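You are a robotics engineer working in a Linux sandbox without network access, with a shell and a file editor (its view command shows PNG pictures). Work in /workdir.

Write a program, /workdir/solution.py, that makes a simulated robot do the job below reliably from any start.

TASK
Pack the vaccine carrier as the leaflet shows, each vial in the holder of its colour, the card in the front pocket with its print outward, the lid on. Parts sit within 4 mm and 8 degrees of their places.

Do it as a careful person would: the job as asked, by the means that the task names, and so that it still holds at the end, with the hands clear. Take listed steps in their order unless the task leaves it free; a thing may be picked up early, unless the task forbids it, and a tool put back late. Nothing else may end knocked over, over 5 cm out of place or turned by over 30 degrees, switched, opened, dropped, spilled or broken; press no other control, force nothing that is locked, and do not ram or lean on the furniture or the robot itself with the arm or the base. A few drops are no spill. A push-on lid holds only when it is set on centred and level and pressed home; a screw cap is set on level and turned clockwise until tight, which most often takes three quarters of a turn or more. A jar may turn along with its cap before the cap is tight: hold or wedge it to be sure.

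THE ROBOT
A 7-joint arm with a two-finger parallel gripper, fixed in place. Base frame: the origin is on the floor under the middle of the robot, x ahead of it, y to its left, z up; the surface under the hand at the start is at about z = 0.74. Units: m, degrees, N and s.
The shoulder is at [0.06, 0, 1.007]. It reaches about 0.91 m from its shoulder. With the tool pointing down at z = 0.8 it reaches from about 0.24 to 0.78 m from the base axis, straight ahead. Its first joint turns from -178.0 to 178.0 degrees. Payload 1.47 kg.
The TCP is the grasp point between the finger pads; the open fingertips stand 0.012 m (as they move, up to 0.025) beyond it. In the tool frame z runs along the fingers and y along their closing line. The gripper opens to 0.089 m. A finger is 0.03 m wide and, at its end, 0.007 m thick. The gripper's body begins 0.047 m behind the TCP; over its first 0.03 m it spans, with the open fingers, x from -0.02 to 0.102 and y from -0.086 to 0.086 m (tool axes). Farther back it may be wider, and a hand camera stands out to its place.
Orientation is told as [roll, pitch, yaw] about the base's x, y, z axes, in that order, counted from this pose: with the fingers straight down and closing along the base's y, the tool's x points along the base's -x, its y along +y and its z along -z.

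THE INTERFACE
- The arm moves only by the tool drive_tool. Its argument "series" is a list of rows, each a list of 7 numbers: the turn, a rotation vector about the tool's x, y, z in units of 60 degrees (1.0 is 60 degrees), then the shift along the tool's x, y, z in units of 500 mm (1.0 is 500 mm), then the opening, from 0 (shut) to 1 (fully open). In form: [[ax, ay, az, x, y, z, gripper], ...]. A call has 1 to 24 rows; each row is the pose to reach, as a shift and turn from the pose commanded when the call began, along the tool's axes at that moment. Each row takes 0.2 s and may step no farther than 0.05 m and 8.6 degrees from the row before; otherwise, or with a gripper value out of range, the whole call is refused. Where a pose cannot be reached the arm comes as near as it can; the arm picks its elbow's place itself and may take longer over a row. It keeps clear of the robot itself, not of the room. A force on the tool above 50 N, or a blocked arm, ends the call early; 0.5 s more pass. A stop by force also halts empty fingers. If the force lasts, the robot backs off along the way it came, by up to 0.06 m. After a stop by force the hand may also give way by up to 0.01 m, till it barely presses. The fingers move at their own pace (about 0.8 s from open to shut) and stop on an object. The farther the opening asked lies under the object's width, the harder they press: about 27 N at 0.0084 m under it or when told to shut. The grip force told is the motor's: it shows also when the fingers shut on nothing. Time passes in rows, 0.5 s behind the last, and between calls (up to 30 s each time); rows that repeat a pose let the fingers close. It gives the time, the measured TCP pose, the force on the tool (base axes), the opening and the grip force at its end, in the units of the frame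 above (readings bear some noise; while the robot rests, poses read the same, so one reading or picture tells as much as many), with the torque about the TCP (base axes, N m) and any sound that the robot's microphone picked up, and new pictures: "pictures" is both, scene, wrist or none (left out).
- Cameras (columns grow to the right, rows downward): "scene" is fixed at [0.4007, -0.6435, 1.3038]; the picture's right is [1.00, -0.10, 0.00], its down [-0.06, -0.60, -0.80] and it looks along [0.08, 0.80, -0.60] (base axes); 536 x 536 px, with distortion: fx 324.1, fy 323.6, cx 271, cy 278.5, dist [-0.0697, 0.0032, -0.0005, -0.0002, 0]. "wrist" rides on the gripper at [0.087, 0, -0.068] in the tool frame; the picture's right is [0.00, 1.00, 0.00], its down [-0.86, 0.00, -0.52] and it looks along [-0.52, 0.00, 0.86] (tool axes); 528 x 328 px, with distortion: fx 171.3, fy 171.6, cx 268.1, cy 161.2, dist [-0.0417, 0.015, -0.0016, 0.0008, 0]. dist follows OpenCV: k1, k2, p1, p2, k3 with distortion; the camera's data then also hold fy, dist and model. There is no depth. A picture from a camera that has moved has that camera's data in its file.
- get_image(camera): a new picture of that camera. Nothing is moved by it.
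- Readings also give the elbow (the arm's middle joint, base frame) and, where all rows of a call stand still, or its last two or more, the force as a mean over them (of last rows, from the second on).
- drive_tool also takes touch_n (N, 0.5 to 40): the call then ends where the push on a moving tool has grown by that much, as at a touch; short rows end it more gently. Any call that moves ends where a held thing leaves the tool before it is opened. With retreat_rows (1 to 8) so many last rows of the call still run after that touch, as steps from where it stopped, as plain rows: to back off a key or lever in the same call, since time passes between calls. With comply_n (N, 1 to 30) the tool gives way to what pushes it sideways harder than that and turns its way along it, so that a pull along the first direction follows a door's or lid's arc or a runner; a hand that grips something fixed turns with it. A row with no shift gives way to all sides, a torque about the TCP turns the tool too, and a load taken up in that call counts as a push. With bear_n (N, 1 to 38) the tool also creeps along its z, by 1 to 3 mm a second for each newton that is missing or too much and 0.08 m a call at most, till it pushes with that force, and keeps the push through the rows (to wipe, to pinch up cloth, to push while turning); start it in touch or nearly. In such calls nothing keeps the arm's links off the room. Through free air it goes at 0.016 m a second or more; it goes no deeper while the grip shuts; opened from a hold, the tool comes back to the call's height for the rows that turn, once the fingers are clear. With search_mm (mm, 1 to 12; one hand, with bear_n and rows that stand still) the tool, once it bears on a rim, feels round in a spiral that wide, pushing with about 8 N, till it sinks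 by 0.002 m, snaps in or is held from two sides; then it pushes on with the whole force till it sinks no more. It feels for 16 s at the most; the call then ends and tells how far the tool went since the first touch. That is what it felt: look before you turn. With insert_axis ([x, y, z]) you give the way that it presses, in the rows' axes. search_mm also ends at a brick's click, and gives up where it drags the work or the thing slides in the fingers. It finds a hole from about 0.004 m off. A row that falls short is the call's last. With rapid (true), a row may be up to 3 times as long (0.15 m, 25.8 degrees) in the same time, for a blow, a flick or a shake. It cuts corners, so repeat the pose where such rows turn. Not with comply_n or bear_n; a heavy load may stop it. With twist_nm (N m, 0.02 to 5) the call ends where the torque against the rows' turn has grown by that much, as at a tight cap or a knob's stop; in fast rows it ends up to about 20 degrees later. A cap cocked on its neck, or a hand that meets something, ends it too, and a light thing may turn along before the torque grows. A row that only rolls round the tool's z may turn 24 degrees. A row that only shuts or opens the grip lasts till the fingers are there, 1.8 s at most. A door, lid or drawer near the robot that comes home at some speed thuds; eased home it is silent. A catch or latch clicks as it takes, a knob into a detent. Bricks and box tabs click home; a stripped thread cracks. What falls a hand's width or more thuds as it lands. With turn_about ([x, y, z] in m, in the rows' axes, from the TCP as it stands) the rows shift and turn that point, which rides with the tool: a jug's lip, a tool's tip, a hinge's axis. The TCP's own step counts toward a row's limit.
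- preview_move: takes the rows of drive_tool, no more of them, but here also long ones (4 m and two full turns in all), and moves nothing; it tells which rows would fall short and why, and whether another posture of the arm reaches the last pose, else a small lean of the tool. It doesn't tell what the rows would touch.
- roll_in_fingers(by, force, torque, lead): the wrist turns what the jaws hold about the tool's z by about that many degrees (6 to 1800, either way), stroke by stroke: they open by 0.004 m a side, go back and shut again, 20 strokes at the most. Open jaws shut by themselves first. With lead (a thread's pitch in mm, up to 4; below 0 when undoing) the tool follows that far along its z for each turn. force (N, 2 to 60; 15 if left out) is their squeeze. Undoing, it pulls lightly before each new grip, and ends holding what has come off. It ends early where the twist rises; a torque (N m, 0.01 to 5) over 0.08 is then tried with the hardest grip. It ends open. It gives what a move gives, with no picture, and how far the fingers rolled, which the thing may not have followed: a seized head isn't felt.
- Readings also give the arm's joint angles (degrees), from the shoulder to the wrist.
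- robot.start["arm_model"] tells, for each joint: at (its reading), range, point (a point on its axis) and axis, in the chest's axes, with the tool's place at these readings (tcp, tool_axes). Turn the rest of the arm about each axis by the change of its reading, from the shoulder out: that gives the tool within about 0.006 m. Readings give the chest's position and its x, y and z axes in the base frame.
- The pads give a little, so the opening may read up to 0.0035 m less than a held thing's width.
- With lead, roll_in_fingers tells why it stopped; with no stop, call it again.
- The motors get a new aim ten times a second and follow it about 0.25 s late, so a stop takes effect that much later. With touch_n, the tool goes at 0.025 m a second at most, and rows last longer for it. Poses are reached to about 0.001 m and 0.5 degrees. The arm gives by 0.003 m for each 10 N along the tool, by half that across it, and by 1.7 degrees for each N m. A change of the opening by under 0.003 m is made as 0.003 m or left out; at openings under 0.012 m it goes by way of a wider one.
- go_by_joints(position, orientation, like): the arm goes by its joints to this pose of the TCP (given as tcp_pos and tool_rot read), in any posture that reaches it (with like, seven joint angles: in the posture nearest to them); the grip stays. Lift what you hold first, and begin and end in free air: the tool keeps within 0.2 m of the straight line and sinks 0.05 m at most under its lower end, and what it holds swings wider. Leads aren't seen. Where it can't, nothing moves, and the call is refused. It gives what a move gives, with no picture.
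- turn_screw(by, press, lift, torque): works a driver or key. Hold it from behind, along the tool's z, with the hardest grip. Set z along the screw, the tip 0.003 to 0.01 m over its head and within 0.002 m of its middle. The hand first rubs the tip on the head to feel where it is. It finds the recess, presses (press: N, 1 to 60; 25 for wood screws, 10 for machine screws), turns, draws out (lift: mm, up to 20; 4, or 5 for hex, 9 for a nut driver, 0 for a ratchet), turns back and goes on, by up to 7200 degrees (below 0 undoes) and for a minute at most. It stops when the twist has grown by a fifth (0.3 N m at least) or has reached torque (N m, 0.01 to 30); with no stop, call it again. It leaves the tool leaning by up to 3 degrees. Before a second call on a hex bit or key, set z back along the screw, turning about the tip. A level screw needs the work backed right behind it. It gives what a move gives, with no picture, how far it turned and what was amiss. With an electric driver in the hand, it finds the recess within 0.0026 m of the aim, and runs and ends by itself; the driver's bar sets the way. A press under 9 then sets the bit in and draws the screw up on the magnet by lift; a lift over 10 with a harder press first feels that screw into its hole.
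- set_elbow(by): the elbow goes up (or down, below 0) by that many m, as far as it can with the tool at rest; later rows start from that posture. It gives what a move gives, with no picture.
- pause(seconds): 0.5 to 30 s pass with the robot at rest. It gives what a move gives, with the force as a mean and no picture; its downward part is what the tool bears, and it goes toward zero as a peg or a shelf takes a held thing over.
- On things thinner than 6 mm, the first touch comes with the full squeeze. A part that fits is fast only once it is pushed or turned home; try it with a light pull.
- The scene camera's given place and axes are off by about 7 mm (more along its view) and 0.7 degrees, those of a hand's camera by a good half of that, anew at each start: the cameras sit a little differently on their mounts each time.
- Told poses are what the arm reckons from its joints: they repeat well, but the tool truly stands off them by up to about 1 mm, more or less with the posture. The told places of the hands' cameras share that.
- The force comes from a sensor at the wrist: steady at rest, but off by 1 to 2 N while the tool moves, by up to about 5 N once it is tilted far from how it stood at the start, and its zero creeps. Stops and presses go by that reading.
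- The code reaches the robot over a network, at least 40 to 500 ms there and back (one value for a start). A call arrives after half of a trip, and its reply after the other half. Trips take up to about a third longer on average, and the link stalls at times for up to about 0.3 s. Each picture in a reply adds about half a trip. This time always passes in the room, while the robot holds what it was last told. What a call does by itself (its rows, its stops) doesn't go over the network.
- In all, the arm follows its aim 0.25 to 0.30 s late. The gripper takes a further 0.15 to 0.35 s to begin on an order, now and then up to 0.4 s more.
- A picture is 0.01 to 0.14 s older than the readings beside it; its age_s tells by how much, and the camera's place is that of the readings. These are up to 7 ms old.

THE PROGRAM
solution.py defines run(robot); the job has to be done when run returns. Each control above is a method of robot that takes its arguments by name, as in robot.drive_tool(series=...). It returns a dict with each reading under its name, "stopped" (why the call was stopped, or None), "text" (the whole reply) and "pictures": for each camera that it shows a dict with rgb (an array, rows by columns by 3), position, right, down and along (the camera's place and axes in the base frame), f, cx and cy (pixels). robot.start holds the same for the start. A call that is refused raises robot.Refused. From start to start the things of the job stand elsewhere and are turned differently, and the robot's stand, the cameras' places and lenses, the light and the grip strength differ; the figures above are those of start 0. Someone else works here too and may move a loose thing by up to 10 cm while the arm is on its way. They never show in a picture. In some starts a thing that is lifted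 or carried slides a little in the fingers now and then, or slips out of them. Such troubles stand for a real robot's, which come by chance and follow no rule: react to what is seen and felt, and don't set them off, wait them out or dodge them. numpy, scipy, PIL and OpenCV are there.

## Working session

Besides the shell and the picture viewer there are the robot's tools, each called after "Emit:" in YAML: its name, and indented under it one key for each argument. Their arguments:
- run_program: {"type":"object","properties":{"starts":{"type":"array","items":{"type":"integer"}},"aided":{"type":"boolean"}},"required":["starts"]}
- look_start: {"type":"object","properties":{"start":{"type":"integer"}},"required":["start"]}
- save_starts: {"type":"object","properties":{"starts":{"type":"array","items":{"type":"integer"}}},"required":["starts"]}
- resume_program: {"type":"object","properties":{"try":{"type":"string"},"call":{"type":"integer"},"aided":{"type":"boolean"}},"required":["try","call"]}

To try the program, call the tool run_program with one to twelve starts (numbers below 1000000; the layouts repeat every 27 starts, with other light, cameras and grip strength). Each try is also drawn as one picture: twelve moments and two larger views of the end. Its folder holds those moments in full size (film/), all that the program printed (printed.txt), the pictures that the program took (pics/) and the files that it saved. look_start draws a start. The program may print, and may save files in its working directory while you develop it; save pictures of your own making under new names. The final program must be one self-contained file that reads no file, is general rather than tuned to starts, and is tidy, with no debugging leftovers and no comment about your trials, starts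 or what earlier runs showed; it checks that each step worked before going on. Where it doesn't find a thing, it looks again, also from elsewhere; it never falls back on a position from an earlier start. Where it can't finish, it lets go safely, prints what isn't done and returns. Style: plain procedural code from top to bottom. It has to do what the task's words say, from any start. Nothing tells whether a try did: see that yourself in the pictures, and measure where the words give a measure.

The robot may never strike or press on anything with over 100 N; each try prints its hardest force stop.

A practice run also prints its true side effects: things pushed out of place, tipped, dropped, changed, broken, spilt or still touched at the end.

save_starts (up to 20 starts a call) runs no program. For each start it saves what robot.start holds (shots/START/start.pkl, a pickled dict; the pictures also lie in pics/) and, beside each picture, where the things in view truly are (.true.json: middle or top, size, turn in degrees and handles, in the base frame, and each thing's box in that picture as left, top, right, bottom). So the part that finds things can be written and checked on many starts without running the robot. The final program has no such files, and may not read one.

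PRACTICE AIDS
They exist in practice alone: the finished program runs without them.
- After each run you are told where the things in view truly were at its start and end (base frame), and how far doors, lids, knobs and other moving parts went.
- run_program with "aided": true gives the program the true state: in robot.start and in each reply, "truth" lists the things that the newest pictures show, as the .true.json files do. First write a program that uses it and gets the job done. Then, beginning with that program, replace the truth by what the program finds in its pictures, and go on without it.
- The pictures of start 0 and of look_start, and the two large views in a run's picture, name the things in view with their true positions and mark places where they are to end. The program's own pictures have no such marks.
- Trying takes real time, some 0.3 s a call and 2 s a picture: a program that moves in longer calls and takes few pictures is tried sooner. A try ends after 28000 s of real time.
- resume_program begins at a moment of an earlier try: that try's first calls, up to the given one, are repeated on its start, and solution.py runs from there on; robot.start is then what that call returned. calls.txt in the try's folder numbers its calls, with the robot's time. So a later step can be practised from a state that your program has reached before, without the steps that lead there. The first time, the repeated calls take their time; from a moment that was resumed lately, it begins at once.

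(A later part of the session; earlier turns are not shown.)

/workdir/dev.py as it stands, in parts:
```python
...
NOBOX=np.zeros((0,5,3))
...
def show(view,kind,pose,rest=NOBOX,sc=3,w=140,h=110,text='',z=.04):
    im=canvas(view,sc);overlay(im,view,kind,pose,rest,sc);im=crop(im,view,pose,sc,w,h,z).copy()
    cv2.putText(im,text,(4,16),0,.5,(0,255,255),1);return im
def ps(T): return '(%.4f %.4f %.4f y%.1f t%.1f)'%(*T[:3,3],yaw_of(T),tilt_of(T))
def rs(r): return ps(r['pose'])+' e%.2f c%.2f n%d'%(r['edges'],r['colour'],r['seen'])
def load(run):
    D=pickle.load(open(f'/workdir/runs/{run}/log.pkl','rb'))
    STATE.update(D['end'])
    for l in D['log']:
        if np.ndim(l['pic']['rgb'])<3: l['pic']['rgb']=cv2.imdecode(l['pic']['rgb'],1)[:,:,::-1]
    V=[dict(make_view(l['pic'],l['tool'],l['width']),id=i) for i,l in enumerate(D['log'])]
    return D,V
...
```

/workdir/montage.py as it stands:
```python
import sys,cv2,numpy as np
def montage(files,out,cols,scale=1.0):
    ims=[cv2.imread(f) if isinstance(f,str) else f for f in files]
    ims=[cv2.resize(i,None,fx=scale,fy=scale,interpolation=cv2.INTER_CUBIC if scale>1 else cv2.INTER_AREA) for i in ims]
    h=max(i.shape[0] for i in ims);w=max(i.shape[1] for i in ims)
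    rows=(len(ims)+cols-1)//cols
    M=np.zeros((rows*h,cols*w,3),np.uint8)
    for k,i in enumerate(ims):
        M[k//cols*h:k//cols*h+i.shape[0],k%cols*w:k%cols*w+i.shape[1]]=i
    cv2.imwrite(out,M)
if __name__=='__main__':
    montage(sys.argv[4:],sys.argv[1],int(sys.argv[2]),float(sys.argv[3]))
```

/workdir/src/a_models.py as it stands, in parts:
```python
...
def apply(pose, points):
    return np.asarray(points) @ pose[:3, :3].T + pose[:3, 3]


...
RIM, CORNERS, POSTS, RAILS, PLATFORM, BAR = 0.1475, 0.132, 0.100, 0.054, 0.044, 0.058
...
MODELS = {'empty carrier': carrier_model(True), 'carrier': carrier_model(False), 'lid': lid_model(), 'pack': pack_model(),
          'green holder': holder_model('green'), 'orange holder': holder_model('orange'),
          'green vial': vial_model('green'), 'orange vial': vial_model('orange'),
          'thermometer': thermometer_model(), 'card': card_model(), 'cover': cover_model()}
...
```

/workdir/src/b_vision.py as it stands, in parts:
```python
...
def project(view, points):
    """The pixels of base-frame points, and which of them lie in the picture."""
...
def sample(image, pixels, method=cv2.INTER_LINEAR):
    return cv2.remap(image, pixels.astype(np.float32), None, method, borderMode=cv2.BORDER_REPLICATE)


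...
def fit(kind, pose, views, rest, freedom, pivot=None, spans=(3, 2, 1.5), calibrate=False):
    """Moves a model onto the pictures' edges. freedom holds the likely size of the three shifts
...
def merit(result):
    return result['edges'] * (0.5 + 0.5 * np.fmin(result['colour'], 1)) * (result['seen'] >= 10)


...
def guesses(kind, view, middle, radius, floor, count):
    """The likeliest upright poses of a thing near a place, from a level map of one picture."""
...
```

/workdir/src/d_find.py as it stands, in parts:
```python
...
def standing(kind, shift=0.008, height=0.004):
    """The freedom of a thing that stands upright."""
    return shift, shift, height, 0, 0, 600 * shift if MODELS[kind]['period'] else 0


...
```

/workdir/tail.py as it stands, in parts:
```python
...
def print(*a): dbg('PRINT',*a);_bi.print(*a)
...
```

```bash
cd /workdir && cat src/e_plan.py src/f_handle.py src/z_run.py
```

```text
# ---------------------------------------------------------------- choosing a grasp

IMPOSSIBLE = 100
PITCHES = (0, 5, 10, 15, 20, 25)
LEADS = {'holder': 0.060, 'vial': 0.060, 'thermometer': 0.060, 'pack': 0.120, 'cover': 0.040, 'card': 0.050, 'lid': 0.030}


def grasp(width, point, heading, pitch, roll=0, cost=0.0):
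    """A way to hold a thing: the tool's pose in its frame, with the fingertips' middle at the point."""
    tool = frame(*point, heading, 0, roll) @ frame(pitch=pitch) @ DOWN @ frame(z=-tip_length(width))
    return {'tool': tool, 'width': width, 'roll': roll, 'cost': cost + abs(pitch - 8) / 15 + abs(roll) / 3}


def grasps_for(name):
    def dip(pitch):
        return 0.0155 * np.sin(np.radians(abs(pitch)))

    if name == 'holder':
        return [grasp(0.034, (0, 0, 0.0135 + dip(p)), h, p) for h in (90, 270) for p in (*PITCHES, 30, 35)]
    if name == 'vial':
        return [grasp(0.017, (0, 0, 0.039), h, p) for h in range(30, 331, 30) for p in PITCHES]
    if name == 'thermometer':
        return [grasp(0.018 if h % 180 else 0.050, (0, 0, 0.05 - depth), h, p, cost=(0.016 - depth) * 200)
                for h in (0, 90, 180, 270) for p in (-10, *PITCHES) for depth in (0.011, 0.016)]
    if name == 'pack':
        return [grasp(0.022, apply(frame(yaw=h), (x, 0, max(0.095, 0.0905 + dip(p)))), h, p, cost=abs(x) * 200 + 6 * bool(h % 180))
                for h in (-15, 0, 15, 165, 180, 195) for p in (-10, -5, *PITCHES, 30) for x in np.linspace(-0.006, 0.006, 5)]
    if name == 'cover':
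        return [grasp(0.018 if h % 180 else 0.060, (0, 0, 0.016 + dip(p)), h, p, cost=3 * bool(h % 180))
                for h in (0, 90, 180, 270) for p in (-10, *PITCHES)]
    if name == 'card':
        return [grasp(0.002, (0, 0, 0.098 + dip(p)), h, p, cost=p / 8) for h in (90, 270) for p in (0, 5, 10, 15)]
    # A far lid is reached with the hand rolled about the handle's bar.
    return [grasp(0.017, apply(frame(0, 0, BAR, h, 0, r), [0, 0, abs(r) / 6000 - 0.012]), h, p, r)
            for h in (90, 270) for p in (*PITCHES, 30, 35) for r in range(-45, 46, 5)]


def approach_opening(choice):
    return max(choice['width'] + 0.014, 0.02)


def release_opening(choice):
    return max(choice['width'] + 0.006 + abs(choice['roll']) / 4000, 0.013)


def effort(tool, opening, lift, obstacles):
    """How awkward a tool pose is: tight, stretched or twisted. lift is how far it must rise straight."""
    twist = abs(coordinates(tool)[3] - outward(tool[:3, 3]))
    reach = max(stretch(tool), stretch(raised(tool, lift)))
    if twist > 140 or reach > REACH or stretch(tool) < FOLDED:
        return IMPOSSIBLE * 10
    room = gap(moved(hand_boxes(opening), tool), obstacles)
    return IMPOSSIBLE * (room < 0) + 1000 * max(0, 0.005 - room) + 100 * max(0, reach - 0.615) + (twist / 100) ** 2


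def placing_effort(choice, place, seat, obstacles):
    """The way into a place runs straight down from above the rim; where that is out of reach, at a slant as far as its guides."""
    pose = place['base']['pose'] @ seat
    tool, floor = raised(pose @ choice['tool'], place['drop']), pose[2, 3] - STATE['table']
    guides = min([height for _, height in place['detour']], default=place['entry'] + 0.014)
    return min(effort(tool, release_opening(choice), RIM + 0.012 - floor, obstacles),
               effort(tool, release_opening(choice), guides - floor, obstacles) + 8)


def choose(thing, place):
    """The grasp, and the way to sit in its place, that suit both the picking and the placing best."""
    obstacles, lead = boxes_of(others(thing)), LEADS[family(thing)]
    best, least = None, IMPOSSIBLE
    options = [(choice['cost'] + effort(thing['pose'] @ choice['tool'], approach_opening(choice), lead, obstacles), choice)
               for choice in grasps_for(family(thing))]
    for picking, choice in sorted(options, key=lambda option: option[0]):
        for seat, cost in place['seats']:
            if picking + cost < least:
                total = picking + cost + placing_effort(choice, place, seat, obstacles)
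                if total < least:
                    best, least = dict(choice, seat=seat, effort=total), total
    return best


def place_in(base, x, y, z, yaws, entry, leans=(0,), drop=0.0, detour=()):
    """A place in the frame of a thing of the base kind. entry is the height at which its guides begin, and detour lists the
    shifts along x and heights that lead there. A part may be let go leaning, or as much as drop above its seat."""
    pivot = frame(z=0.005)
    seats = [(frame(x, y, z) @ pivot @ frame(pitch=lean) @ inv(pivot) @ frame(yaw=yaw), abs(lean) * 0.4)
             for yaw in yaws for lean in leans]
    return {'base': base, 'pose': frame(x, y, z, yaws[0]), 'seats': seats, 'entry': entry, 'drop': drop, 'detour': detour}


# ---------------------------------------------------------------- picking

FOAM_SQUEEZE = 0.88


def refit(thing, views, shift=0.004, height=0.002):
    """Updates a standing thing's pose from the pictures. Tells whether it is still seen there."""
    result = measure(thing, views, shift, height)
    if merit(result) > 0.45:
        thing['pose'] = result['pose']
    return merit(result) > 0.45


def lose(thing, why):
    forget(thing)
    raise RuntimeError(f"the {thing['kind']} {why}")


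def sidestep(thing, distance):
    """The shift that lets the camera see a card's face rather than its edge."""
    return -distance * thing['pose'][:3, 0] * (thing['kind'] == 'card')


def fit_held(thing, view):
    """Fits a held thing to a picture. It may have slid down between the pads; the lid may also turn square to them."""
    kind, pose = thing['kind'], thing['pose']
    poses, squash, freedom = [pose], np.eye(4), (0.001, 0.0005, 0.004, 0.7, 3, 1.5)
    if kind == 'cover':
        squash -= (1 - STATE['opening'] / thing['grip']['width']) * np.diag(thing['grip']['tool'][:, 1] ** 2)
    if kind == 'lid':
        closing = STATE['tool'][:3, 1] @ pose[:3, :3]
        square = -np.degrees(np.arctan(closing[2] / closing[0]))
        poses += [pose @ frame(z=BAR, pitch=share * square) @ frame(z=-BAR) for share in (0.25, 0.5, 0.75, 1)]
        freedom = (0.003, 0.002, 0.004, 4, 5, 1.5)
    poses = [raised(pose, -slide) @ squash for slide in (0, 0.005, 0.01) for pose in poses]
    result = best_fit(kind, poses, [view], boxes_of(others(thing)), freedom, view['tool'] @ frame(z=0.015))
    return dict(result, pose=result['pose'] @ inv(squash))


def twist_of(pack, view):
    """How far a held pack has turned on its round cap: its print, shading and edges all run along its length."""
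    eye = camera_of(view)[:3, 3]
    ahead, _, above = apply(inv(pack['pose']), eye)
    slant = max(0, abs(ahead) - 0.015) / (above - 0.045)
    face = np.linspace((0.015, 0, 0.045), (0.015, 0, 0.086), int(68 * slant), endpoint=False)
    section = np.vstack([face, np.linspace((0.015, 0, 0.086), (-0.022, 0, 0.086), 62)]) * [np.sign(ahead), 1, 1]
    surface = section[:, None] + np.linspace((0, -0.057, 0), (0, 0.057, 0), 56)
    off_cap = (abs(surface[..., 1]) > 0.02) | (surface[..., 2] < 0.08)

    def streaks(twist):
        points = apply(pack['pose'] @ frame(yaw=twist), surface)
        shown = off_cap & ~hidden(eye, points.reshape(-1, 3), view['hand'], 0.003).reshape(off_cap.shape)
        shade = sample(view['rgb'], project(view, points)[0], cv2.INTER_CUBIC) @ RED
        return norm((np.clip(shade[2:] - shade[:-2], -4, 4) * shown[2:] * shown[:-2]).mean(1))

    return max(np.arange(-15, 15.1, 0.5), key=streaks)


def measure_hold(thing, view):
    """Notes how a held thing has slid or turned in the fingers. Tells whether it has, by enough to look again."""
    if thing['kind'] == 'pack':
        pose, least = thing['pose'] @ frame(yaw=twist_of(thing, view)), 0
    else:
        result = fit_held(thing, view)
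        pose, least = result['pose'] if merit(result) > 0.7 else thing['pose'], 0.002
    points = MODELS[thing['kind']]['edges'][:, POINT]
    change = abs(apply(pose, points) - apply(thing['pose'], points)).max()
    if change > least:
        thing['pose'], thing['hold'] = pose, inv(view['tool']) @ pose
    return change > 0.002


def shut_on(grip):
    """Grips hard. Tells whether the fingers have stopped at the thing's width."""
    width = set_opening(grip['width'] - 0.012)
    return -0.006 < width - grip['width'] < 0.003 + abs(grip['roll']) / 3000


def shut_on_foam(grip):
    """Grips lightly. The fingers may bounce on foam at first; tells whether they have come to rest on it."""
    set_opening(FOAM_SQUEEZE * grip['width'])
    calm = 0
    for _ in range(25):
        before = STATE['reply']['width']
        drive([STATE['tool']] * 8)
        width = STATE['reply']['width']
        calm = 0 if STATE['reply']['stopped'] or abs(width - before) > 0.0006 else calm + 1
        if calm == 2:
            return width / grip['width'] > FOAM_SQUEEZE - 0.035 and feels_foam()
    return False


def pick(thing):
    """Looks at the thing from afar and from close by, grips it and lifts it clear."""
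    grip = thing['grip']
    views = [watch(top_of(thing) + sidestep(thing, 0.10), 0.22, *coordinates(thing['pose'] @ grip['tool'])[3:])]
    review(views[0], top_of(thing))
    if not refit(thing, views):
        lose(thing, 'is not where it was')
    set_opening(approach_opening(grip))
    travel(frame(*sidestep(thing, 0.05)) @ backed(thing['pose'] @ grip['tool'], 0.035))
    views.append(look())
    if merit(measure(thing, views[1:])) < 0.35 or not refit(thing, views):
        lose(thing, 'is not where it was')
    glide(backed(thing['pose'] @ grip['tool'], 0.024))
    if glide(thing['pose'] @ grip['tool'], 0.003, touch_n=4):
        lose(thing, 'cannot be reached: the fingers met something')
    if not (shut_on_foam(grip) if thing['kind'] == 'cover' else shut_on(grip)):
        set_opening(approach_opening(grip))
        lose(thing, 'is not between the fingers as it should be')
    hold = inv(STATE['tool']) @ thing['pose']
    pinch = apply(hold @ grip['tool'], [0, 0, tip_length(grip['width'])])
    thing.update(hold=frame(y=-pinch[1]) @ hold, origin=thing['pose'])
    STATE['held'] = thing
    rise(0.015)


# ---------------------------------------------------------------- placing

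SHIFTS = ((0, 0), (0, 0), (0.0015, 0), (-0.0015, 0), (0, 0.0015), (0, -0.0015))
# How a part may lie when it has missed its seat, as shifts and turns about its middle.
MISSES = ((0, 0, 0), (0, 0, 0.009), (0.007, 0, 0, 0, -4), (-0.007, 0, 0, 0, 4), (0, 0.007, 0, 0, 0, 4), (0, -0.007, 0, 0, 0, -4))


def over(thing, place, height, shift=(0, 0)):
    """The tool pose that holds the thing over its seat, its underside at this height above the table."""
    seat = place['base']['pose'] @ frame(*shift) @ thing['grip']['seat']
    return raised(seat, STATE['table'] + height - seat[2, 3]) @ inv(thing['hold'])


def line_up(thing, place):
    """Brings the held thing to just above its place, measuring the carrier and the hold on the way."""
    for height in (0.014 + 0.003 * abs(thing['grip']['roll']), 0.014, 0.014, 0.014):
        travel(over(thing, place, RIM + height))
        view = look()
        slid = family(thing) not in ('vial', 'card') and measure_hold(thing, view)
        if track_carrier(view) and not slid and height == 0.014:
            break
    glide(over(thing, place, RIM + 0.014), 0.02)
    if place['entry'] < RIM:
        glide(over(thing, place, place['entry'] + 0.014), 0.02)
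    if family(thing) == 'vial':
        refit(place['base'], [look()], 0.001, 0.0003)


def lower(thing, place, shift):
    """Lowers the held thing by touch. Tells whether it came down to its seat."""
    floor = (place['base']['pose'] @ thing['grip']['seat'])[2, 3] - STATE['table'] + place['drop']
    way = [(shift[0] + aside, height, 0.002) for aside, height in place['detour']]
    way += [(shift[0], floor + 0.008, 0.003), (shift[0], floor - (0 if place['drop'] else 0.005), 0.001)]
    glide(over(thing, place, place['entry'] + 0.014, (way[0][0], shift[1])), 0.01)
    for x, height, pace in way:
        if glide(over(thing, place, height, (x, shift[1])), pace, touch_n=3.5):
            break
    return thing['pose'][2, 3] - STATE['table'] - floor < np.clip(place['entry'] - floor - 0.003, 0.005, 0.016)


def let_go(thing, pose):
    STATE['held'] = None
    thing['pose'] = pose
    set_opening(release_opening(thing['grip']))
    glide(backed(STATE['tool'], 0.025), 0.01)
    rise()


def put(thing, place):
    """Sets the held thing in its place; where it catches on an edge, it is tried a little to the side."""
    for shift in SHIFTS:
        line_up(thing, place)
        if lower(thing, place, shift):
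            return let_go(thing, place['base']['pose'] @ place['pose'])
        glide(raised(STATE['tool'], 0.012), 0.01)
    raise RuntimeError(f"the {thing['kind']} does not go into its place")


def put_back(thing):
    """Sets the held thing down, by touch, where it was taken from."""
    for x, y in SHIFTS:
        tool = thing['origin'] @ frame(x / 2, y / 2) @ inv(thing['hold'])
        travel(overhead(tool))
        if not glide(raised(tool, 0.01), 0.004, touch_n=4):
            glide(raised(tool, -0.008), 0.001, touch_n=3)
        if STATE['tool'][2, 3] < tool[2, 3] + 0.01:
            break
    let_go(thing, thing['origin'])


def seated(thing, place):
    """Tells whether the pictures show the thing in its place. A thing seen beside it keeps the pose that it is seen in."""
    kind, views = thing['kind'], []
    for turn in None, -80, 80:
        thing['pose'] = place['base']['pose'] @ place['pose']
        if turn or kind == 'card':
            point = top_of(thing) + sidestep(thing, 0.12)
            views.append(watch(point, 0.17, outward(point) + (turn or 100), 10))
        else:
            views.append(look())
        if not track_carrier(views[-1]):
            views = [look()]
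        wanted = place['base']['pose'] @ place['pose']
        middle = wanted @ frame(z=height_of(thing) / 2)
        poses = [middle @ frame(*miss) @ inv(middle) @ wanted for miss in MISSES]
        freedom = (0.003, 0.003, 0.002, 1.5, 1.5, 2 if MODELS[kind]['period'] else 0)
        result = best_fit(kind, poses, views, boxes_of(others(thing)), freedom, middle)
        error = inv(middle) @ result['pose'] @ inv(wanted) @ middle
        clear = merit(result) > (0.75 if kind == 'cover' and turn is None else 0.5)
        if clear and abs(error[:3, 3]).max() < 0.004 and max(tilt_of(error), abs(yaw_of(error))) < 7:
            thing['pose'] = wanted
            if family(thing) == 'holder':
                refit(thing, views, 0.002, 0.0003)
            return True
    thing['pose'] = result['pose']
    if merit(result) < 0.45:
        forget(thing)
    return False


def press(lid):
    """Pushes the lid home with the shut fingers on the middle of its handle."""
    set_opening(0)
    tool = lid['pose'] @ grasp(0, (0, 0, height_of(lid)), 270, 0)['tool']
    travel(raised(tool, 0.012))
    if not glide(raised(tool, -0.008), 0.001, touch_n=3):
        raise RuntimeError("the lid's handle is not under the fingers")
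    drive([STATE['tool']] * 15, bear_n=36, comply_n=3)
    drive([raised(STATE['tool'], 0.005 * row) for row in range(1, 11)])


# ---------------------------------------------------------------- the job

ATTEMPTS = 7
PACK_SLOTS = ((-0.0855, 0, 0), (0, -0.0855, 90), (0, 0.0855, 90), (0.0855, 0, 0))


def leaflet_steps():
    """What goes where, in the leaflet's order.

    The foam cover narrows in the grip and is let go a little above its posts, so that it has spread when it meets them.
    The lid comes down a little to the back, clear of the card."""
    steps = [(colour + ' holder', place_in('carrier', BAYS[colour], 0, PLATFORM, (0, 180), RAILS, range(-6, 7)))
             for colour in ('orange', 'green')]
    steps += [(colour + ' vial', place_in(colour + ' holder', 0, y, 0.004, range(0, 360, 30), PLATFORM + 0.028))
              for colour in ('orange', 'green') for y in CELLS]
    steps += [('thermometer', place_in('carrier', 0, 0, PLATFORM, (0, 180), RAILS))]
    steps += [('pack', place_in('carrier', x, y, 0.020, (yaw, yaw + 180), RIM, detour=((0, CORNERS + 0.004),)))
              for x, y, yaw in PACK_SLOTS]
    return steps + [
        ('cover', place_in('carrier', 0, 0, POSTS, (0, 180), CORNERS, drop=0.015)),
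        ('card', place_in('carrier', -0.1285, 0, 0.053, (0,), RIM, leans=(-1,), drop=0.002)),
        ('lid', place_in('carrier', 0, 0, RIM - 0.009, (0, 180), RIM, detour=((0.004, RIM + 0.0035), (0.0005, RIM + 0.0035))))]


def loose(kind):
    return [thing for thing in STATE['things'] if thing['kind'] == kind and not thing['packed']]


def fallen_in(kind, place):
    """The part, if it was lost right above its place and is now seen in it."""
    wanted = place['base']['pose'] @ place['pose']
    if missing(kind) and any(norm(point[:2] - wanted[:2, 3]) < 0.01 for point in STATE['last places']):
        thing = {'kind': kind, 'pose': wanted, 'packed': False}
        STATE['things'].append(thing)
        if seated(thing, place):
            return thing
    return None


def bring_nearer(thing):
    """Sets a part down nearer to the robot, where another of its sort stood, so that it can be gripped anew."""
    spots = [other['origin'] for other in others(thing) if family(other) == family(thing) and 'origin' in other]
    for spot in spots:
        free = gap(moved(MODELS[thing['kind']]['boxes'], spot), boxes_of(others(thing))) > 0.005
        if free and norm(spot[:2, 3]) < norm(thing['pose'][:2, 3]) - 0.02:
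            thing['grip'] = choose(thing, place_in({'pose': spot}, 0, 0, 0, (0, 180), height_of(thing)))
            if thing['grip']:
                pick(thing)
                thing['origin'] = spot @ thing['grip']['seat']
                return put_back(thing)


def next_part(kind, place):
    """The nearest loose part of the kind that the hand can take to the place."""
    if STATE['last places'] or not loose(kind):
        survey()
    parts = sorted(loose(kind), key=lambda thing: thing['pose'][0 if kind == 'pack' else 1, 3])
    if not parts:
        raise RuntimeError(f'no {kind} is to be seen')
    for thing in parts:
        thing['grip'] = choose(thing, place)
        if thing['grip']:
            return thing
    bring_nearer(parts[0])
    raise RuntimeError(f'no single grasp takes the {kind} from where it stood to its place')


def pack(kind, place):
    """Puts one part of the kind in its place and checks that it is there."""
    place = dict(place, base=next(thing for thing in STATE['things'] if thing['kind'] == place['base']))
    thing = fallen_in(kind, place)
    if not thing:
        thing = next_part(kind, place)
        if kind == 'lid':  # The held lid hides the carrier.
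            track_carrier(watch(top_of(place['base']), 0.2, 270, 20))
        pick(thing)
        put(thing, place)
    there = seated(thing, place)
    if there and kind == 'lid':
        press(thing)
        there = seated(thing, place)
    if not there:
        raise RuntimeError(f'the {kind} is not seen in its place')
    thing['packed'] = True


def free_hand():
    """Gets the hand empty and clear of everything."""
    if STATE['held']:
        put_back(STATE['held'])
    if STATE['reply']['width'] > STATE['opening'] + 0.001:
        set_opening(STATE['reply']['width'] + 0.008)
    rise()


def persist(step, *arguments):
    """Runs a step, starting over with a free hand after each setback. Tells whether it worked."""
    for _ in range(ATTEMPTS):
        try:
            free_hand()
            step(*arguments)
            return True
        except (RuntimeError, STATE['robot'].Refused) as setback:
            print(f'Setback: {setback}.')
    return False


def begin(robot):
    STATE.update(robot=robot, things=[], held=None, mount=np.eye(4), table=0.74, opening=FULL_OPENING, headroom=0.025,
                 awkward=True, shoulder=np.add(robot.start['chest position'], robot.start['arm_model']['point'][1]))
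    STATE['last places'] = []
    note(robot.start)
    STATE['camera'] = apply(inv(STATE['tool']), robot.start['pictures']['wrist']['position'])


def run(robot):
    begin(robot)
    steps = leaflet_steps()
    if persist(find_carrier) and persist(survey):
        while steps and persist(pack, *steps[0]):
            steps.pop(0)
    persist(travel, frame(*HOME) @ DOWN)
    print('Not done: ' + ', '.join(kind for kind, _ in steps) + '.' if steps else 'The carrier is packed.')
```

```bash
cd /workdir && cat build.sh tail.py dev.py vw.py stats.py; python vw.py 033_start61 0,1,2 2 1.5 0 0 528 328
```

```text
#!/bin/bash
# ./build.sh clean -> final; ./build.sh -> with logging; ./build.sh exp.py -> with logging and an experiment
cd /workdir
cat src/[a-z]_*.py > solution.py
if [ "$1" != clean ]; then cat tail.py $1 >> solution.py; fi
python3 -c "import ast;ast.parse(open('/workdir/solution.py').read())" && wc -l solution.py


# ======== dev logging
import pickle as _pk, time as _tm, traceback as _tb, copy as _cp, builtins as _bi
_LOG=[];_TXT=[];_N=[1];_TR=[None]
def dbg(*a): _TXT.append(' '.join(str(x) for x in a))
def print(*a): dbg('PRINT',*a);_bi.print(*a)
def ps(T): return '(%.4f %.4f %.4f y%.1f t%.1f)'%(*T[:3,3],yaw_of(T),tilt_of(T))
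def rs(r): return ps(r['pose'])+' e%.2f c%.2f n%d'%(r['edges'],r['colour'],r['seen'])
def _snapstate(): return _cp.deepcopy({k:v for k,v in STATE.items() if k not in('robot','reply')})
def _centre(h): return apply(h['pose'],[0,0,height_of(h)/2])
def _true(h):
    if not _TR[0]: return None
    word={'cover':'cover','pack':'pack','card':'card','lid':'lid','vial':'capped','holder':'holder','thermometer':'thermo','carrier':'vaccine carrier'}[family(h)]
    T=[t for t in _TR[0] if word in t['name'] or (word=='cover' and 'pad' in t['name'])]
    return min(T,key=lambda t:norm(np.array(t['centre'])-_centre(h))) if T else None
def look():
    r=STATE['robot'].get_image(camera='wrist');pic=r['pictures']['wrist']
    v=make_view(pic,STATE['tool'],STATE['reply']['width']);v['id']=len(_LOG)
    who='/'.join(f.name for f in _tb.extract_stack()[-5:-1] if f.name not in('run','_run0','<module>','w','pack','persist'))
    small=dict(pic,rgb=cv2.imencode('.jpg',np.asarray(pic['rgb'],np.uint8)[:,:,::-1],[cv2.IMWRITE_JPEG_QUALITY,96,cv2.IMWRITE_JPEG_SAMPLING_FACTOR,cv2.IMWRITE_JPEG_SAMPLING_FACTOR_444])[1])
    T=r.get('truth');_TR[0]=T['things'] if isinstance(T,dict) else T
    _LOG.append(dict(pic=small,tool=STATE['tool'],width=STATE['reply']['width'],state=_snapstate(),who=who,truth=_TR[0],call=_N[0]))
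    dbg('LOOK',v['id'],who,'call',_N[0],np.round(coordinates(STATE['tool']),3).tolist(),'q',np.round(STATE['reply']['joint angles']).astype(int).tolist())
    _N[0]+=1
    h=STATE['held'];t=h and _true(h)
    if t: dbg('  TRUTH',h['kind'],t['name'],'tool-frame diff',np.round((np.array(t['centre'])-_centre(h))@STATE['tool'][:3,:3]*1000,1).tolist(),'tilt',t['tilt'],'w',STATE['reply']['width'])
    return v
_drive0=drive
def drive(poses,**o):
    try: return _drive0(poses,**o)
    finally:
        r=STATE['reply'];_N[0]+=1;err=norm(STATE['tool'][:3,3]-poses[-1][:3,3])
        if r['stopped'] or err>.003 or o or norm(r['contact_force'])>6: dbg('  drive',_N[0]-1,o,'t',r['time_s'],'stop',(r['stopped'] or '')[:60],'err %.4f'%err,r['tcp_pos'],'F',r['contact_force'],'w',r['width'],r['joint angles'] if err>.003 and not r['stopped'] else '')
        if STATE['held'] and STATE['held']['kind']=='cover': dbg('  foam w',r['width'],'gf',r['gripper_force'])
        for l in r['text'].split('\n'):
            if any(w in l.lower() for w in ('sound','hear','click','thud')): dbg('  SOUND',_N[0]-1,l)
_fit0=fit
def fit(kind,pose,views,*a,**k):
    r=_fit0(kind,pose,views,*a,**k)
    st=_tb.extract_stack();who=st[-3 if st[-2].name=='measure' else -2].name
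    if who not in('search','best_fit','<genexpr>') and (who!='review' or (merit(r)<.45 and r['seen']>.3*len(MODELS[kind]['edges']))):
        d=inv(pose)@r['pose']
        dbg('  fit',who,kind,[v.get('id') for v in views],rs(r),'d',np.round(d[:3,3]*1000,1).tolist(),np.round(Rotation.from_matrix(d[:3,:3]).as_rotvec(degrees=True),1).tolist())
    return r
_bf0=best_fit
def best_fit(kind,poses,views,*a):
    r=_bf0(kind,poses,views,*a);d=inv(poses[0])@r['pose']
    dbg('  fit',_tb.extract_stack()[-2].name,kind,[v.get('id') for v in views],rs(r),'d',np.round(d[:3,3]*1000,1).tolist(),np.round(Rotation.from_matrix(d[:3,:3]).as_rotvec(degrees=True),1).tolist())
    return r
def _wrap(name,before=None,after=None):
    f=globals()[name]
    def w(*a,**k):
        if before: before(*a,**k)
        r=f(*a,**k)
        if after: after(r,*a,**k)
        return r
    globals()[name]=w
def _count(*a): _N[0]+=1
_wrap('unwind',lambda: dbg('UNWIND') if STATE['awkward'] or abs(STATE['reply']['joint angles'][2])>80 else None)
_wrap('search',None,lambda r,kind,views,*a,**k: dbg('  search',kind,[v.get('id') for v in views],'; '.join(rs(x) for x in r)))
_wrap('choose',None,lambda c,t,p: dbg('PLAN',t['kind'],*(['effort %.1f'%c['effort'],np.round(coordinates(t['pose']@c['tool']),3).tolist(),np.round(coordinates(p['base']['pose']@c['seat']@c['tool']),3).tolist()] if c else ['NONE'])))
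_wrap('twist_of',None,lambda r,t,v: dbg('  twist',r,'true',_true(t) and round(wrap(_true(t)['yaw']-90-yaw_of(t['pose']),180),1)))
_wrap('pick',None,lambda r,t: dbg('PICKED',t['kind'],STATE['reply']['width'],STATE['reply']['gripper_force'],STATE['reply']['contact_force']))
_wrap('lower',None,lambda r,t,p,s: dbg('LOWERED',t['kind'],r,s,'depth %.1f'%(1000*(t['pose']-p['base']['pose']@t['grip']['seat'])[2,3]),STATE['reply']['contact_force'],ps(inv(p['base']['pose'])@t['pose'])))
def _seated(r,t,p):
    q=_true(t);s=''
    if q: s='true-wanted %s tilt %s'%(np.round((np.array(q['centre'])-apply(p['base']['pose']@p['pose'],[0,0,height_of(t)/2]))@STATE['carrier']['pose'][:3,:3]*1000,1).tolist(),q['tilt'])
    dbg('SEATED',t['kind'],r,s)
_wrap('seated',None,_seated)
_run0=run
def run(robot):
    t=_tm.process_time()
    try: globals().get('experiment',_run0)(robot)
    except Exception: print(_tb.format_exc())
    dbg('END cpu %.0f time'%(_tm.process_time()-t),STATE['reply']['time_s'],'calls',_N[0],'pics',len(_LOG))
    _pk.dump(dict(log=_LOG,end=_snapstate()),open('log.pkl','wb'));open('dbg.txt','w').write('\n'.join(_TXT)+'\n')
    _bi.print(_TXT[-1])
import pickle,time,glob,json,sys,cv2,numpy as np
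from montage import montage
for f in sorted(glob.glob('/workdir/src/[a-z]_*.py')): exec(compile(open(f).read(),f,'exec'))
STATE.update(mount=np.eye(4),things=[])
NOBOX=np.zeros((0,5,3))
def tool_from(r): return frame(*r['tcp_pos'],*r['tool_rot'][::-1])@DOWN
def oldviews(path): return [make_view(c,tool_from(r),r['width']) for t,c,r in pickle.load(open(path,'rb'))]
def canvas(view,sc): return cv2.resize(np.clip(view['rgb'],0,255).astype(np.uint8)[:,:,::-1],None,fx=sc,fy=sc,interpolation=cv2.INTER_CUBIC)
def dot(im,p,sc,col,r=1.2): cv2.circle(im,tuple(int(v) for v in ((p+.5)*sc-.5)*8),int(r*8),col,-1,cv2.LINE_AA,3)
def overlay(im,view,kind,pose,rest,sc):
    e,pts,off,pull=trace(view,kind,pose,rest,1.5)
    for p,o in zip(project(view,pts)[0],off): dot(im,p,sc,(0,255,0) if abs(o)<.7 else (0,0,255) if np.isfinite(o) else (255,0,255))
def crop(im,view,pose,sc,w=140,h=110,z=.04):
    c=project(view,apply(pose,[[0,0,z]]))[0][0]
    x=int(np.clip(c[0]-w/2,0,528-w)*sc);y=int(np.clip(c[1]-h/2,0,328-h)*sc)
    return im[y:y+int(h*sc),x:x+int(w*sc)]
def show(view,kind,pose,rest=NOBOX,sc=3,w=140,h=110,text='',z=.04):
    im=canvas(view,sc);overlay(im,view,kind,pose,rest,sc);im=crop(im,view,pose,sc,w,h,z).copy()
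    cv2.putText(im,text,(4,16),0,.5,(0,255,255),1);return im
def ps(T): return '(%.4f %.4f %.4f y%.1f t%.1f)'%(*T[:3,3],yaw_of(T),tilt_of(T))
def rs(r): return ps(r['pose'])+' e%.2f c%.2f n%d'%(r['edges'],r['colour'],r['seen'])
def load(run):
    D=pickle.load(open(f'/workdir/runs/{run}/log.pkl','rb'))
    STATE.update(D['end'])
    for l in D['log']:
        if np.ndim(l['pic']['rgb'])<3: l['pic']['rgb']=cv2.imdecode(l['pic']['rgb'],1)[:,:,::-1]
    V=[dict(make_view(l['pic'],l['tool'],l['width']),id=i) for i,l in enumerate(D['log'])]
    return D,V
def dims(kind,cases,zs=.0005):
    """cases: (mount,pose,views,rest). Fits per group: dz, growth in x, growth in y (mm), with z of each case held."""
    M=MODELS[kind];E0=M['edges'].copy();G=int(E0[-1,GROUP])+1;g=E0[:,GROUP].astype(int)
    def basis(e):
        o=np.zeros((len(e),3,3));o[:,0,2]=1
        n=unit(np.cross(e[:,ALONG],[0,0,1]));vert=e[:,ALONG][:,2]!=0;n[vert]=[0,1,0]
        ref=e[:,POINT] if kind!='x' else 0
        n*=np.sign((n*ref).sum(1)+1e-12)[:,None]
        o[:,1,0]=n[:,0];o[:,2,1]=n[:,1];return o
    tot=np.zeros((G,3));poses=[c[1] for c in cases]
    for span in(3,3,2,1.5,1.5):
        A=[];b=[]
        for k,(mount,_,views,rest) in enumerate(cases):
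            STATE['mount']=mount
            for v in views:
                e,p,off,pull=trace(v,kind,poses[k],rest,span);f=np.isfinite(off)
                if not f.any(): continue
                e,p,off,pull=e[f],p[f],off[f],pull[f]
                r=np.zeros((len(e),3*G+3*len(cases)));loc=pull@poses[k][:3,:3];B=np.einsum('nkj,nj->nk',basis(e),loc)
                for j in range(3): r[np.arange(len(e)),3*e[:,GROUP].astype(int)+j]=B[:,j]
                r[:,3*G+3*k:3*G+3*k+3]=levers(poses[k],p,pull)[:,[0,1,5]]
                A.append(r);b.append(off)
        A=np.vstack(A);b=np.hstack(b);x=np.zeros(A.shape[1])
        for w in(2,1,.5,.4):
            W=1/(1+((b-A@x)/w)**2)/.25;x=np.linalg.solve(A.T*W@A+np.eye(len(x))/.01**2,A.T@(W*b))
        tot+=x[:3*G].reshape(G,3)
        M['edges']=E0.copy();M['edges'][:,POINT]+=np.einsum('nk,nkj->nj',tot[g],basis(E0))
        for k in range(len(cases)): s=x[3*G+3*k:][:3];poses[k]=poses[k]@nudge([s[0],s[1],0,0,0,s[2]])
    print(kind,'n',len(b),'mad %.2f'%np.median(abs(b-A@x)),'(dz,gx,gy) per group:',np.round(tot*1000,1).tolist());M['edges']=E0
from dev import *
# python3 vw.py run ids cols scale x0 y0 x1 y1 [o]  -> v/a.png ; o = overlay the state at that look
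D,V=load(sys.argv[1]);ims=[];sc=float(sys.argv[4]);x0,y0,x1,y1=[int(int(a)*sc) for a in sys.argv[5:9]]
for i in map(int,sys.argv[2].split(',')):
    im=canvas(V[i],sc)
    if len(sys.argv)>9:
        STATE.update(D['log'][i]['state'])
        for t in STATE['things']: overlay(im,V[i],t['kind'],t['pose'],boxes_of(others(t)),sc)
    im=im[y0:y1,x0:x1].copy();cv2.putText(im,str(i),(4,20),0,.7,(0,255,255),2);ims.append(im)
montage(ims,'v/a.png',int(sys.argv[3]))
import re,glob,sys,collections,numpy as np
S=collections.defaultdict(list);M=collections.defaultdict(list);L=collections.defaultdict(list)
for f in [g for a in sys.argv[1:] for g in sorted(glob.glob(f'runs/{a}_*/dbg.txt'))]:
    for l in open(f):
        m=re.match(r'SEATED (.*?) (True|False) true-wanted \[(.*?)\] tilt (\d+)',l)
        if m:
            v=np.array(eval(m[3]+','+m[4]));k=m[1].split()[-1]
            if abs(v[:3]).max()<25: S[k].append(v)
        if l.startswith('SEATED') and 'False' in l: print(f,l.strip())
        m=re.match(r'  fit (\S+) (.*?) \[(.*?)\] .* e(\S+) c(\S+) n(\d+)',l)
        if m and int(m[6])>=10: M[m[1],m[2].split()[-1],m[3].count(',')+1].append(float(m[4])*(.5+.5*np.fmin(float(m[5]),1)))
        m=re.match(r'LOWERED (.*?) (True|False) \((.*?)\) depth (\S+)',l)
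        if m: L[m[1].split()[-1],m[2]].append(float(m[4]))
for k,v in S.items(): v=np.array(v);print(k,len(v),'mean',v.mean(0).round(1),'maxabs',abs(v).max(0))
for k in sorted(M): v=np.sort(M[k]);print(k,len(v),v[:4].round(2),'med %.2f'%np.median(v))
for k in sorted(L): v=np.sort(L[k]);print(k,len(v),v[:2],np.median(v),v[-3:])
```

View /workdir/v/a.png

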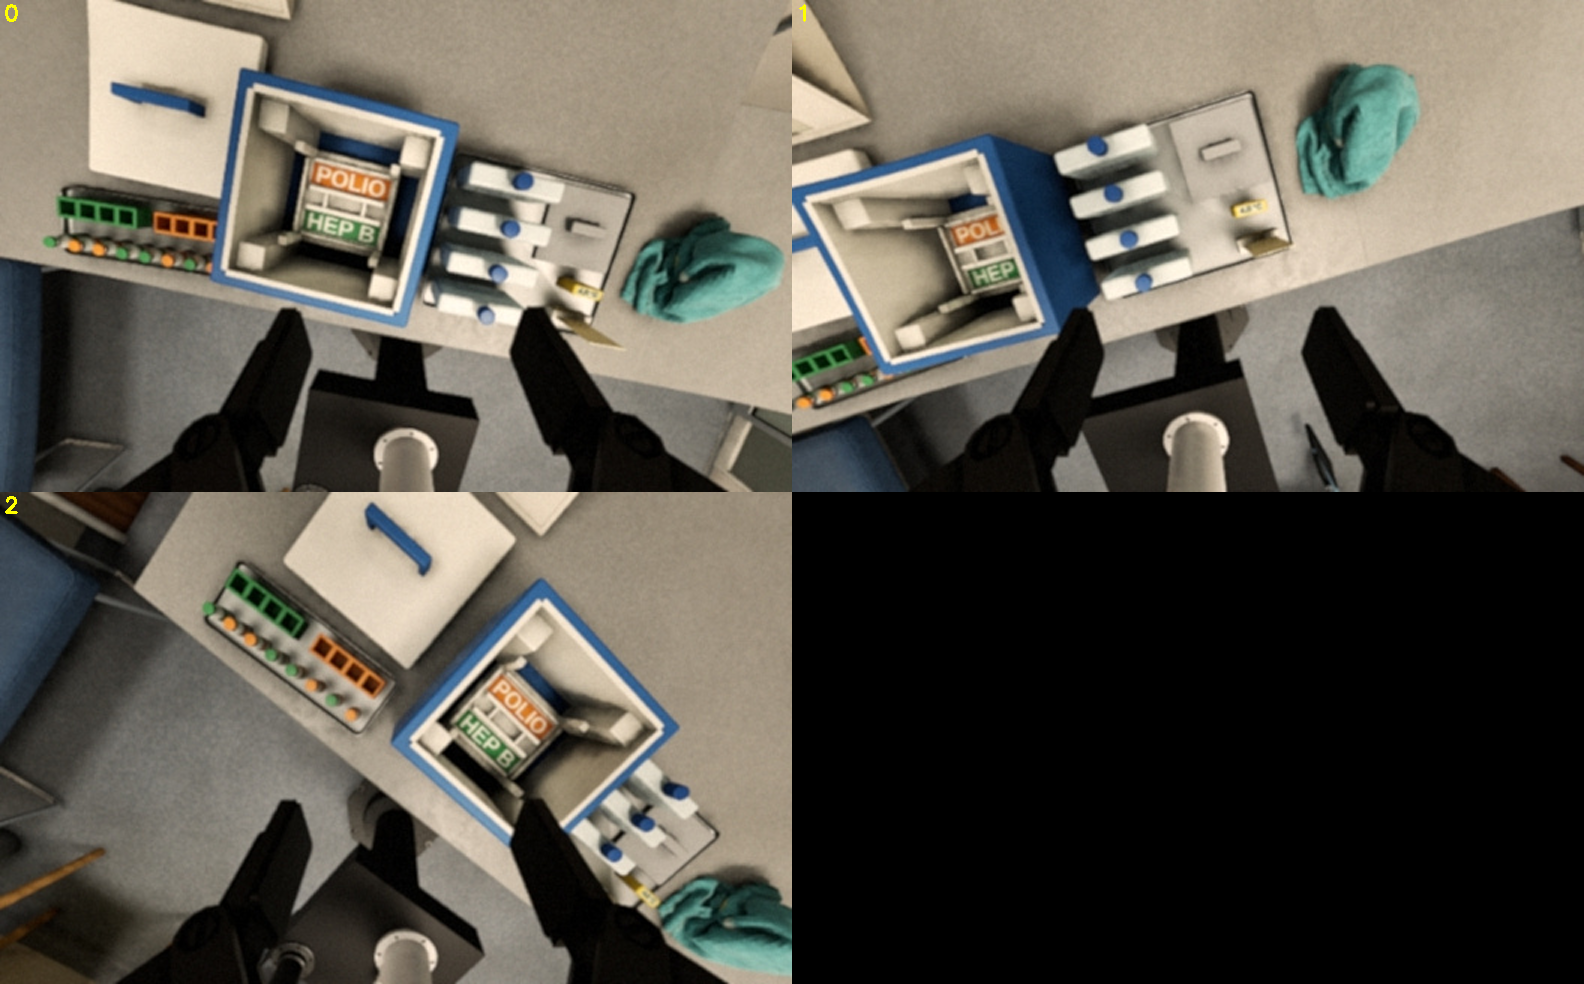

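```bash
cd /workdir && cat > t26.py <<'E'
from dev import *
D,V=load('033_start61')
print([ (t['name'],t.get('centre'),t.get('size'),t.get('yaw')) for t in D['log'][0]['truth'] if 'carrier' in t['name']])
ims=[]
for i,p in ((0,(.6,.12)),(2,(.5,.38))):
    v=V[i]
    G=guesses('empty carrier',v,np.array([*p,.74]),.25,.74,3)
    for g in G:
        r=fit('empty carrier',g,[v],NOBOX,standing('empty carrier'),spans=(4,2.5,1.5))
        print(i,ps(g),rs(r),merit(r))
        ims.append(show(v,'empty carrier',r['pose'],sc=3,w=220,h=220,z=.1))
montage(ims,'v/a.png',3)
E
python t26.py
```

```text
[('vaccine carrier', [0.524, 0.196, 0.814], [0.25, 0.257, 0.148], -92.0), ('carrier thermometer', [0.472, -0.211, 0.769], [0.05, 0.018, 0.05], -93.0)]
0 (0.5220 0.1940 0.7400 y-3.3 t0.0) (0.5223 0.1917 0.7446 y-1.8 t0.0) e0.91 c0.00 n160 0.45625
0 (0.5220 0.2260 0.7400 y-0.9 t0.0) (0.5233 0.2264 0.7448 y-1.7 t0.0) e0.40 c0.27 n159 0.2521440823327616
0 (0.5380 0.1940 0.7400 y-3.3 t0.0) (0.5369 0.1913 0.7443 y-1.8 t0.0) e0.46 c0.25 n164 0.28963414634146345
2 (0.5260 0.1900 0.7400 y-0.9 t0.0) (0.5255 0.1905 0.7443 y-1.6 t0.0) e0.99 c0.00 n139 0.49640287769784175
2 (0.5300 0.2180 0.7400 y-3.3 t0.0) (0.5263 0.2149 0.7439 y-1.6 t0.0) e0.57 c0.00 n141 0.2872340425531915
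2 (0.5260 0.1740 0.7400 y-0.9 t0.0) (0.5250 0.1715 0.7443 y-1.6 t0.0) e0.58 c0.00 n135 0.28888888888888886
```

```bash
cd /workdir && cat >> t26.py <<'E'
for i,p in ((0,(.6,.12)),(2,(.5,.38))):
    v=V[i]
    g=guesses('empty carrier',v,np.array([*p,.74]),.25,.74,3)[0]
    r=fit('empty carrier',g,[v],NOBOX,standing('empty carrier'),spans=(4,2.5,1.5))
    M=MODELS['empty carrier'];pts=apply(r['pose'],M['spots'])
    hsv=sample(v['hsv'],project(v,pts)[0][None],cv2.INTER_NEAREST)[0]
    for c,h in zip(M['colours'],hsv): print(i,c,np.round(h,2))
    w=apply(r['pose'],[(x,y,RIM) for x in(-.106,.106) for y in(-.05,0,.05)])
    print(sample(v['rgb'],project(v,w)[0][None])[0].round())
E
python t26.py | tail -52; ls shots | wc -l; ls shots; ls -d runs/*/log.pkl | wc -l
```

```text
0 blue [206.63   0.44 181.11]
0 blue [209.14   0.4  164.17]
0 blue [212.31   0.45 147.76]
0 blue [210.25   0.61 161.91]
0 blue [210.27   0.64 133.24]
0 blue [211.87   0.66 113.17]
0 blue [207.     0.4  185.19]
0 blue [211.84   0.51 140.36]
0 blue [208.63   0.48 181.66]
0 blue [215.08   0.44 111.36]
0 blue [209.13   0.6  166.07]
0 blue [214.82   0.51  96.02]
0 green [99.81  0.42 66.76]
0 green [92.79  0.41 71.09]
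0 green [98.78  0.4  88.78]
0 green [90.48  0.39 88.83]
0 orange [ 24.71   0.78 131.24]
0 orange [ 24.43   0.66 153.26]
0 orange [ 23.92   0.65 145.18]
0 orange [ 23.88   0.67 168.43]
[[255. 243. 223.]
 [252. 236. 215.]
 [245. 230. 209.]
 [252. 237. 215.]
 [237. 222. 202.]
 [230. 216. 191.]]
2 blue [39.83  0.48  6.29]
2 blue [207.72   0.37 180.44]
2 blue [208.16   0.47 169.13]
2 blue [209.88   0.61 139.91]
2 blue [209.47   0.61 139.74]
2 blue [211.38   0.61 143.79]
2 blue [56.04  0.38  5.56]
2 blue [208.92   0.51 167.59]
2 blue [212.16   0.45 142.28]
2 blue [209.91   0.59 161.56]
2 blue [212.73   0.52 136.49]
2 blue [212.12   0.63 156.38]
2 green [91.86  0.41 61.71]
2 green [93.6   0.44 79.8 ]
2 green [92.88  0.46 68.58]
2 green [ 96.44   0.39 101.31]
2 orange [ 22.29   0.71 126.21]
2 orange [ 24.91   0.65 183.81]
2 orange [ 22.56   0.76 125.75]
2 orange [ 24.56   0.63 165.45]
[[251. 235. 216.]
 [248. 235. 215.]
 [250. 235. 217.]
 [244. 230. 211.]
 [245. 228. 207.]
 [246. 228. 210.]]
29
0
1
10
11
12
13
14
15
16
17
18
19
2
20
21
22
23
24
25
26
27
28
3
4
5
6
7
8
9
98
```

Emit:
save_starts:
  starts: [1000,1001,1002,1003,1004,1005,1006,1007,1008,1009,1010,1011,1012,1013,1014,1015,1016,1017,1018,1019]

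```text
shots/1000: start.pkl, pics/000_scene.true.json, pics/000_wrist.true.json
shots/1001: start.pkl, pics/000_scene.true.json, pics/000_wrist.true.json
shots/1002: start.pkl, pics/000_scene.true.json, pics/000_wrist.true.json
shots/1003: start.pkl, pics/000_scene.true.json, pics/000_wrist.true.json
shots/1004: start.pkl, pics/000_scene.true.json, pics/000_wrist.true.json
shots/1005: start.pkl, pics/000_scene.true.json, pics/000_wrist.true.json
shots/1006: start.pkl, pics/000_scene.true.json, pics/000_wrist.true.json
shots/1007: start.pkl, pics/000_scene.true.json, pics/000_wrist.true.json
shots/1008: start.pkl, pics/000_scene.true.json, pics/000_wrist.true.json
shots/1009: start.pkl, pics/000_scene.true.json, pics/000_wrist.true.json
shots/1010: start.pkl, pics/000_scene.true.json, pics/000_wrist.true.json
shots/1011: start.pkl, pics/000_scene.true.json, pics/000_wrist.true.json
shots/1012: start.pkl, pics/000_scene.true.json, pics/000_wrist.true.json
shots/1013: start.pkl, pics/000_scene.true.json, pics/000_wrist.true.json
shots/1014: start.pkl, pics/000_scene.true.json, pics/000_wrist.true.json
shots/1015: start.pkl, pics/000_scene.true.json, pics/000_wrist.true.json
shots/1016: start.pkl, pics/000_scene.true.json, pics/000_wrist.true.json
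shots/1017: start.pkl, pics/000_scene.true.json, pics/000_wrist.true.json
shots/1018: start.pkl, pics/000_scene.true.json, pics/000_wrist.true.json
shots/1019: start.pkl, pics/000_scene.true.json, pics/000_wrist.true.json
```

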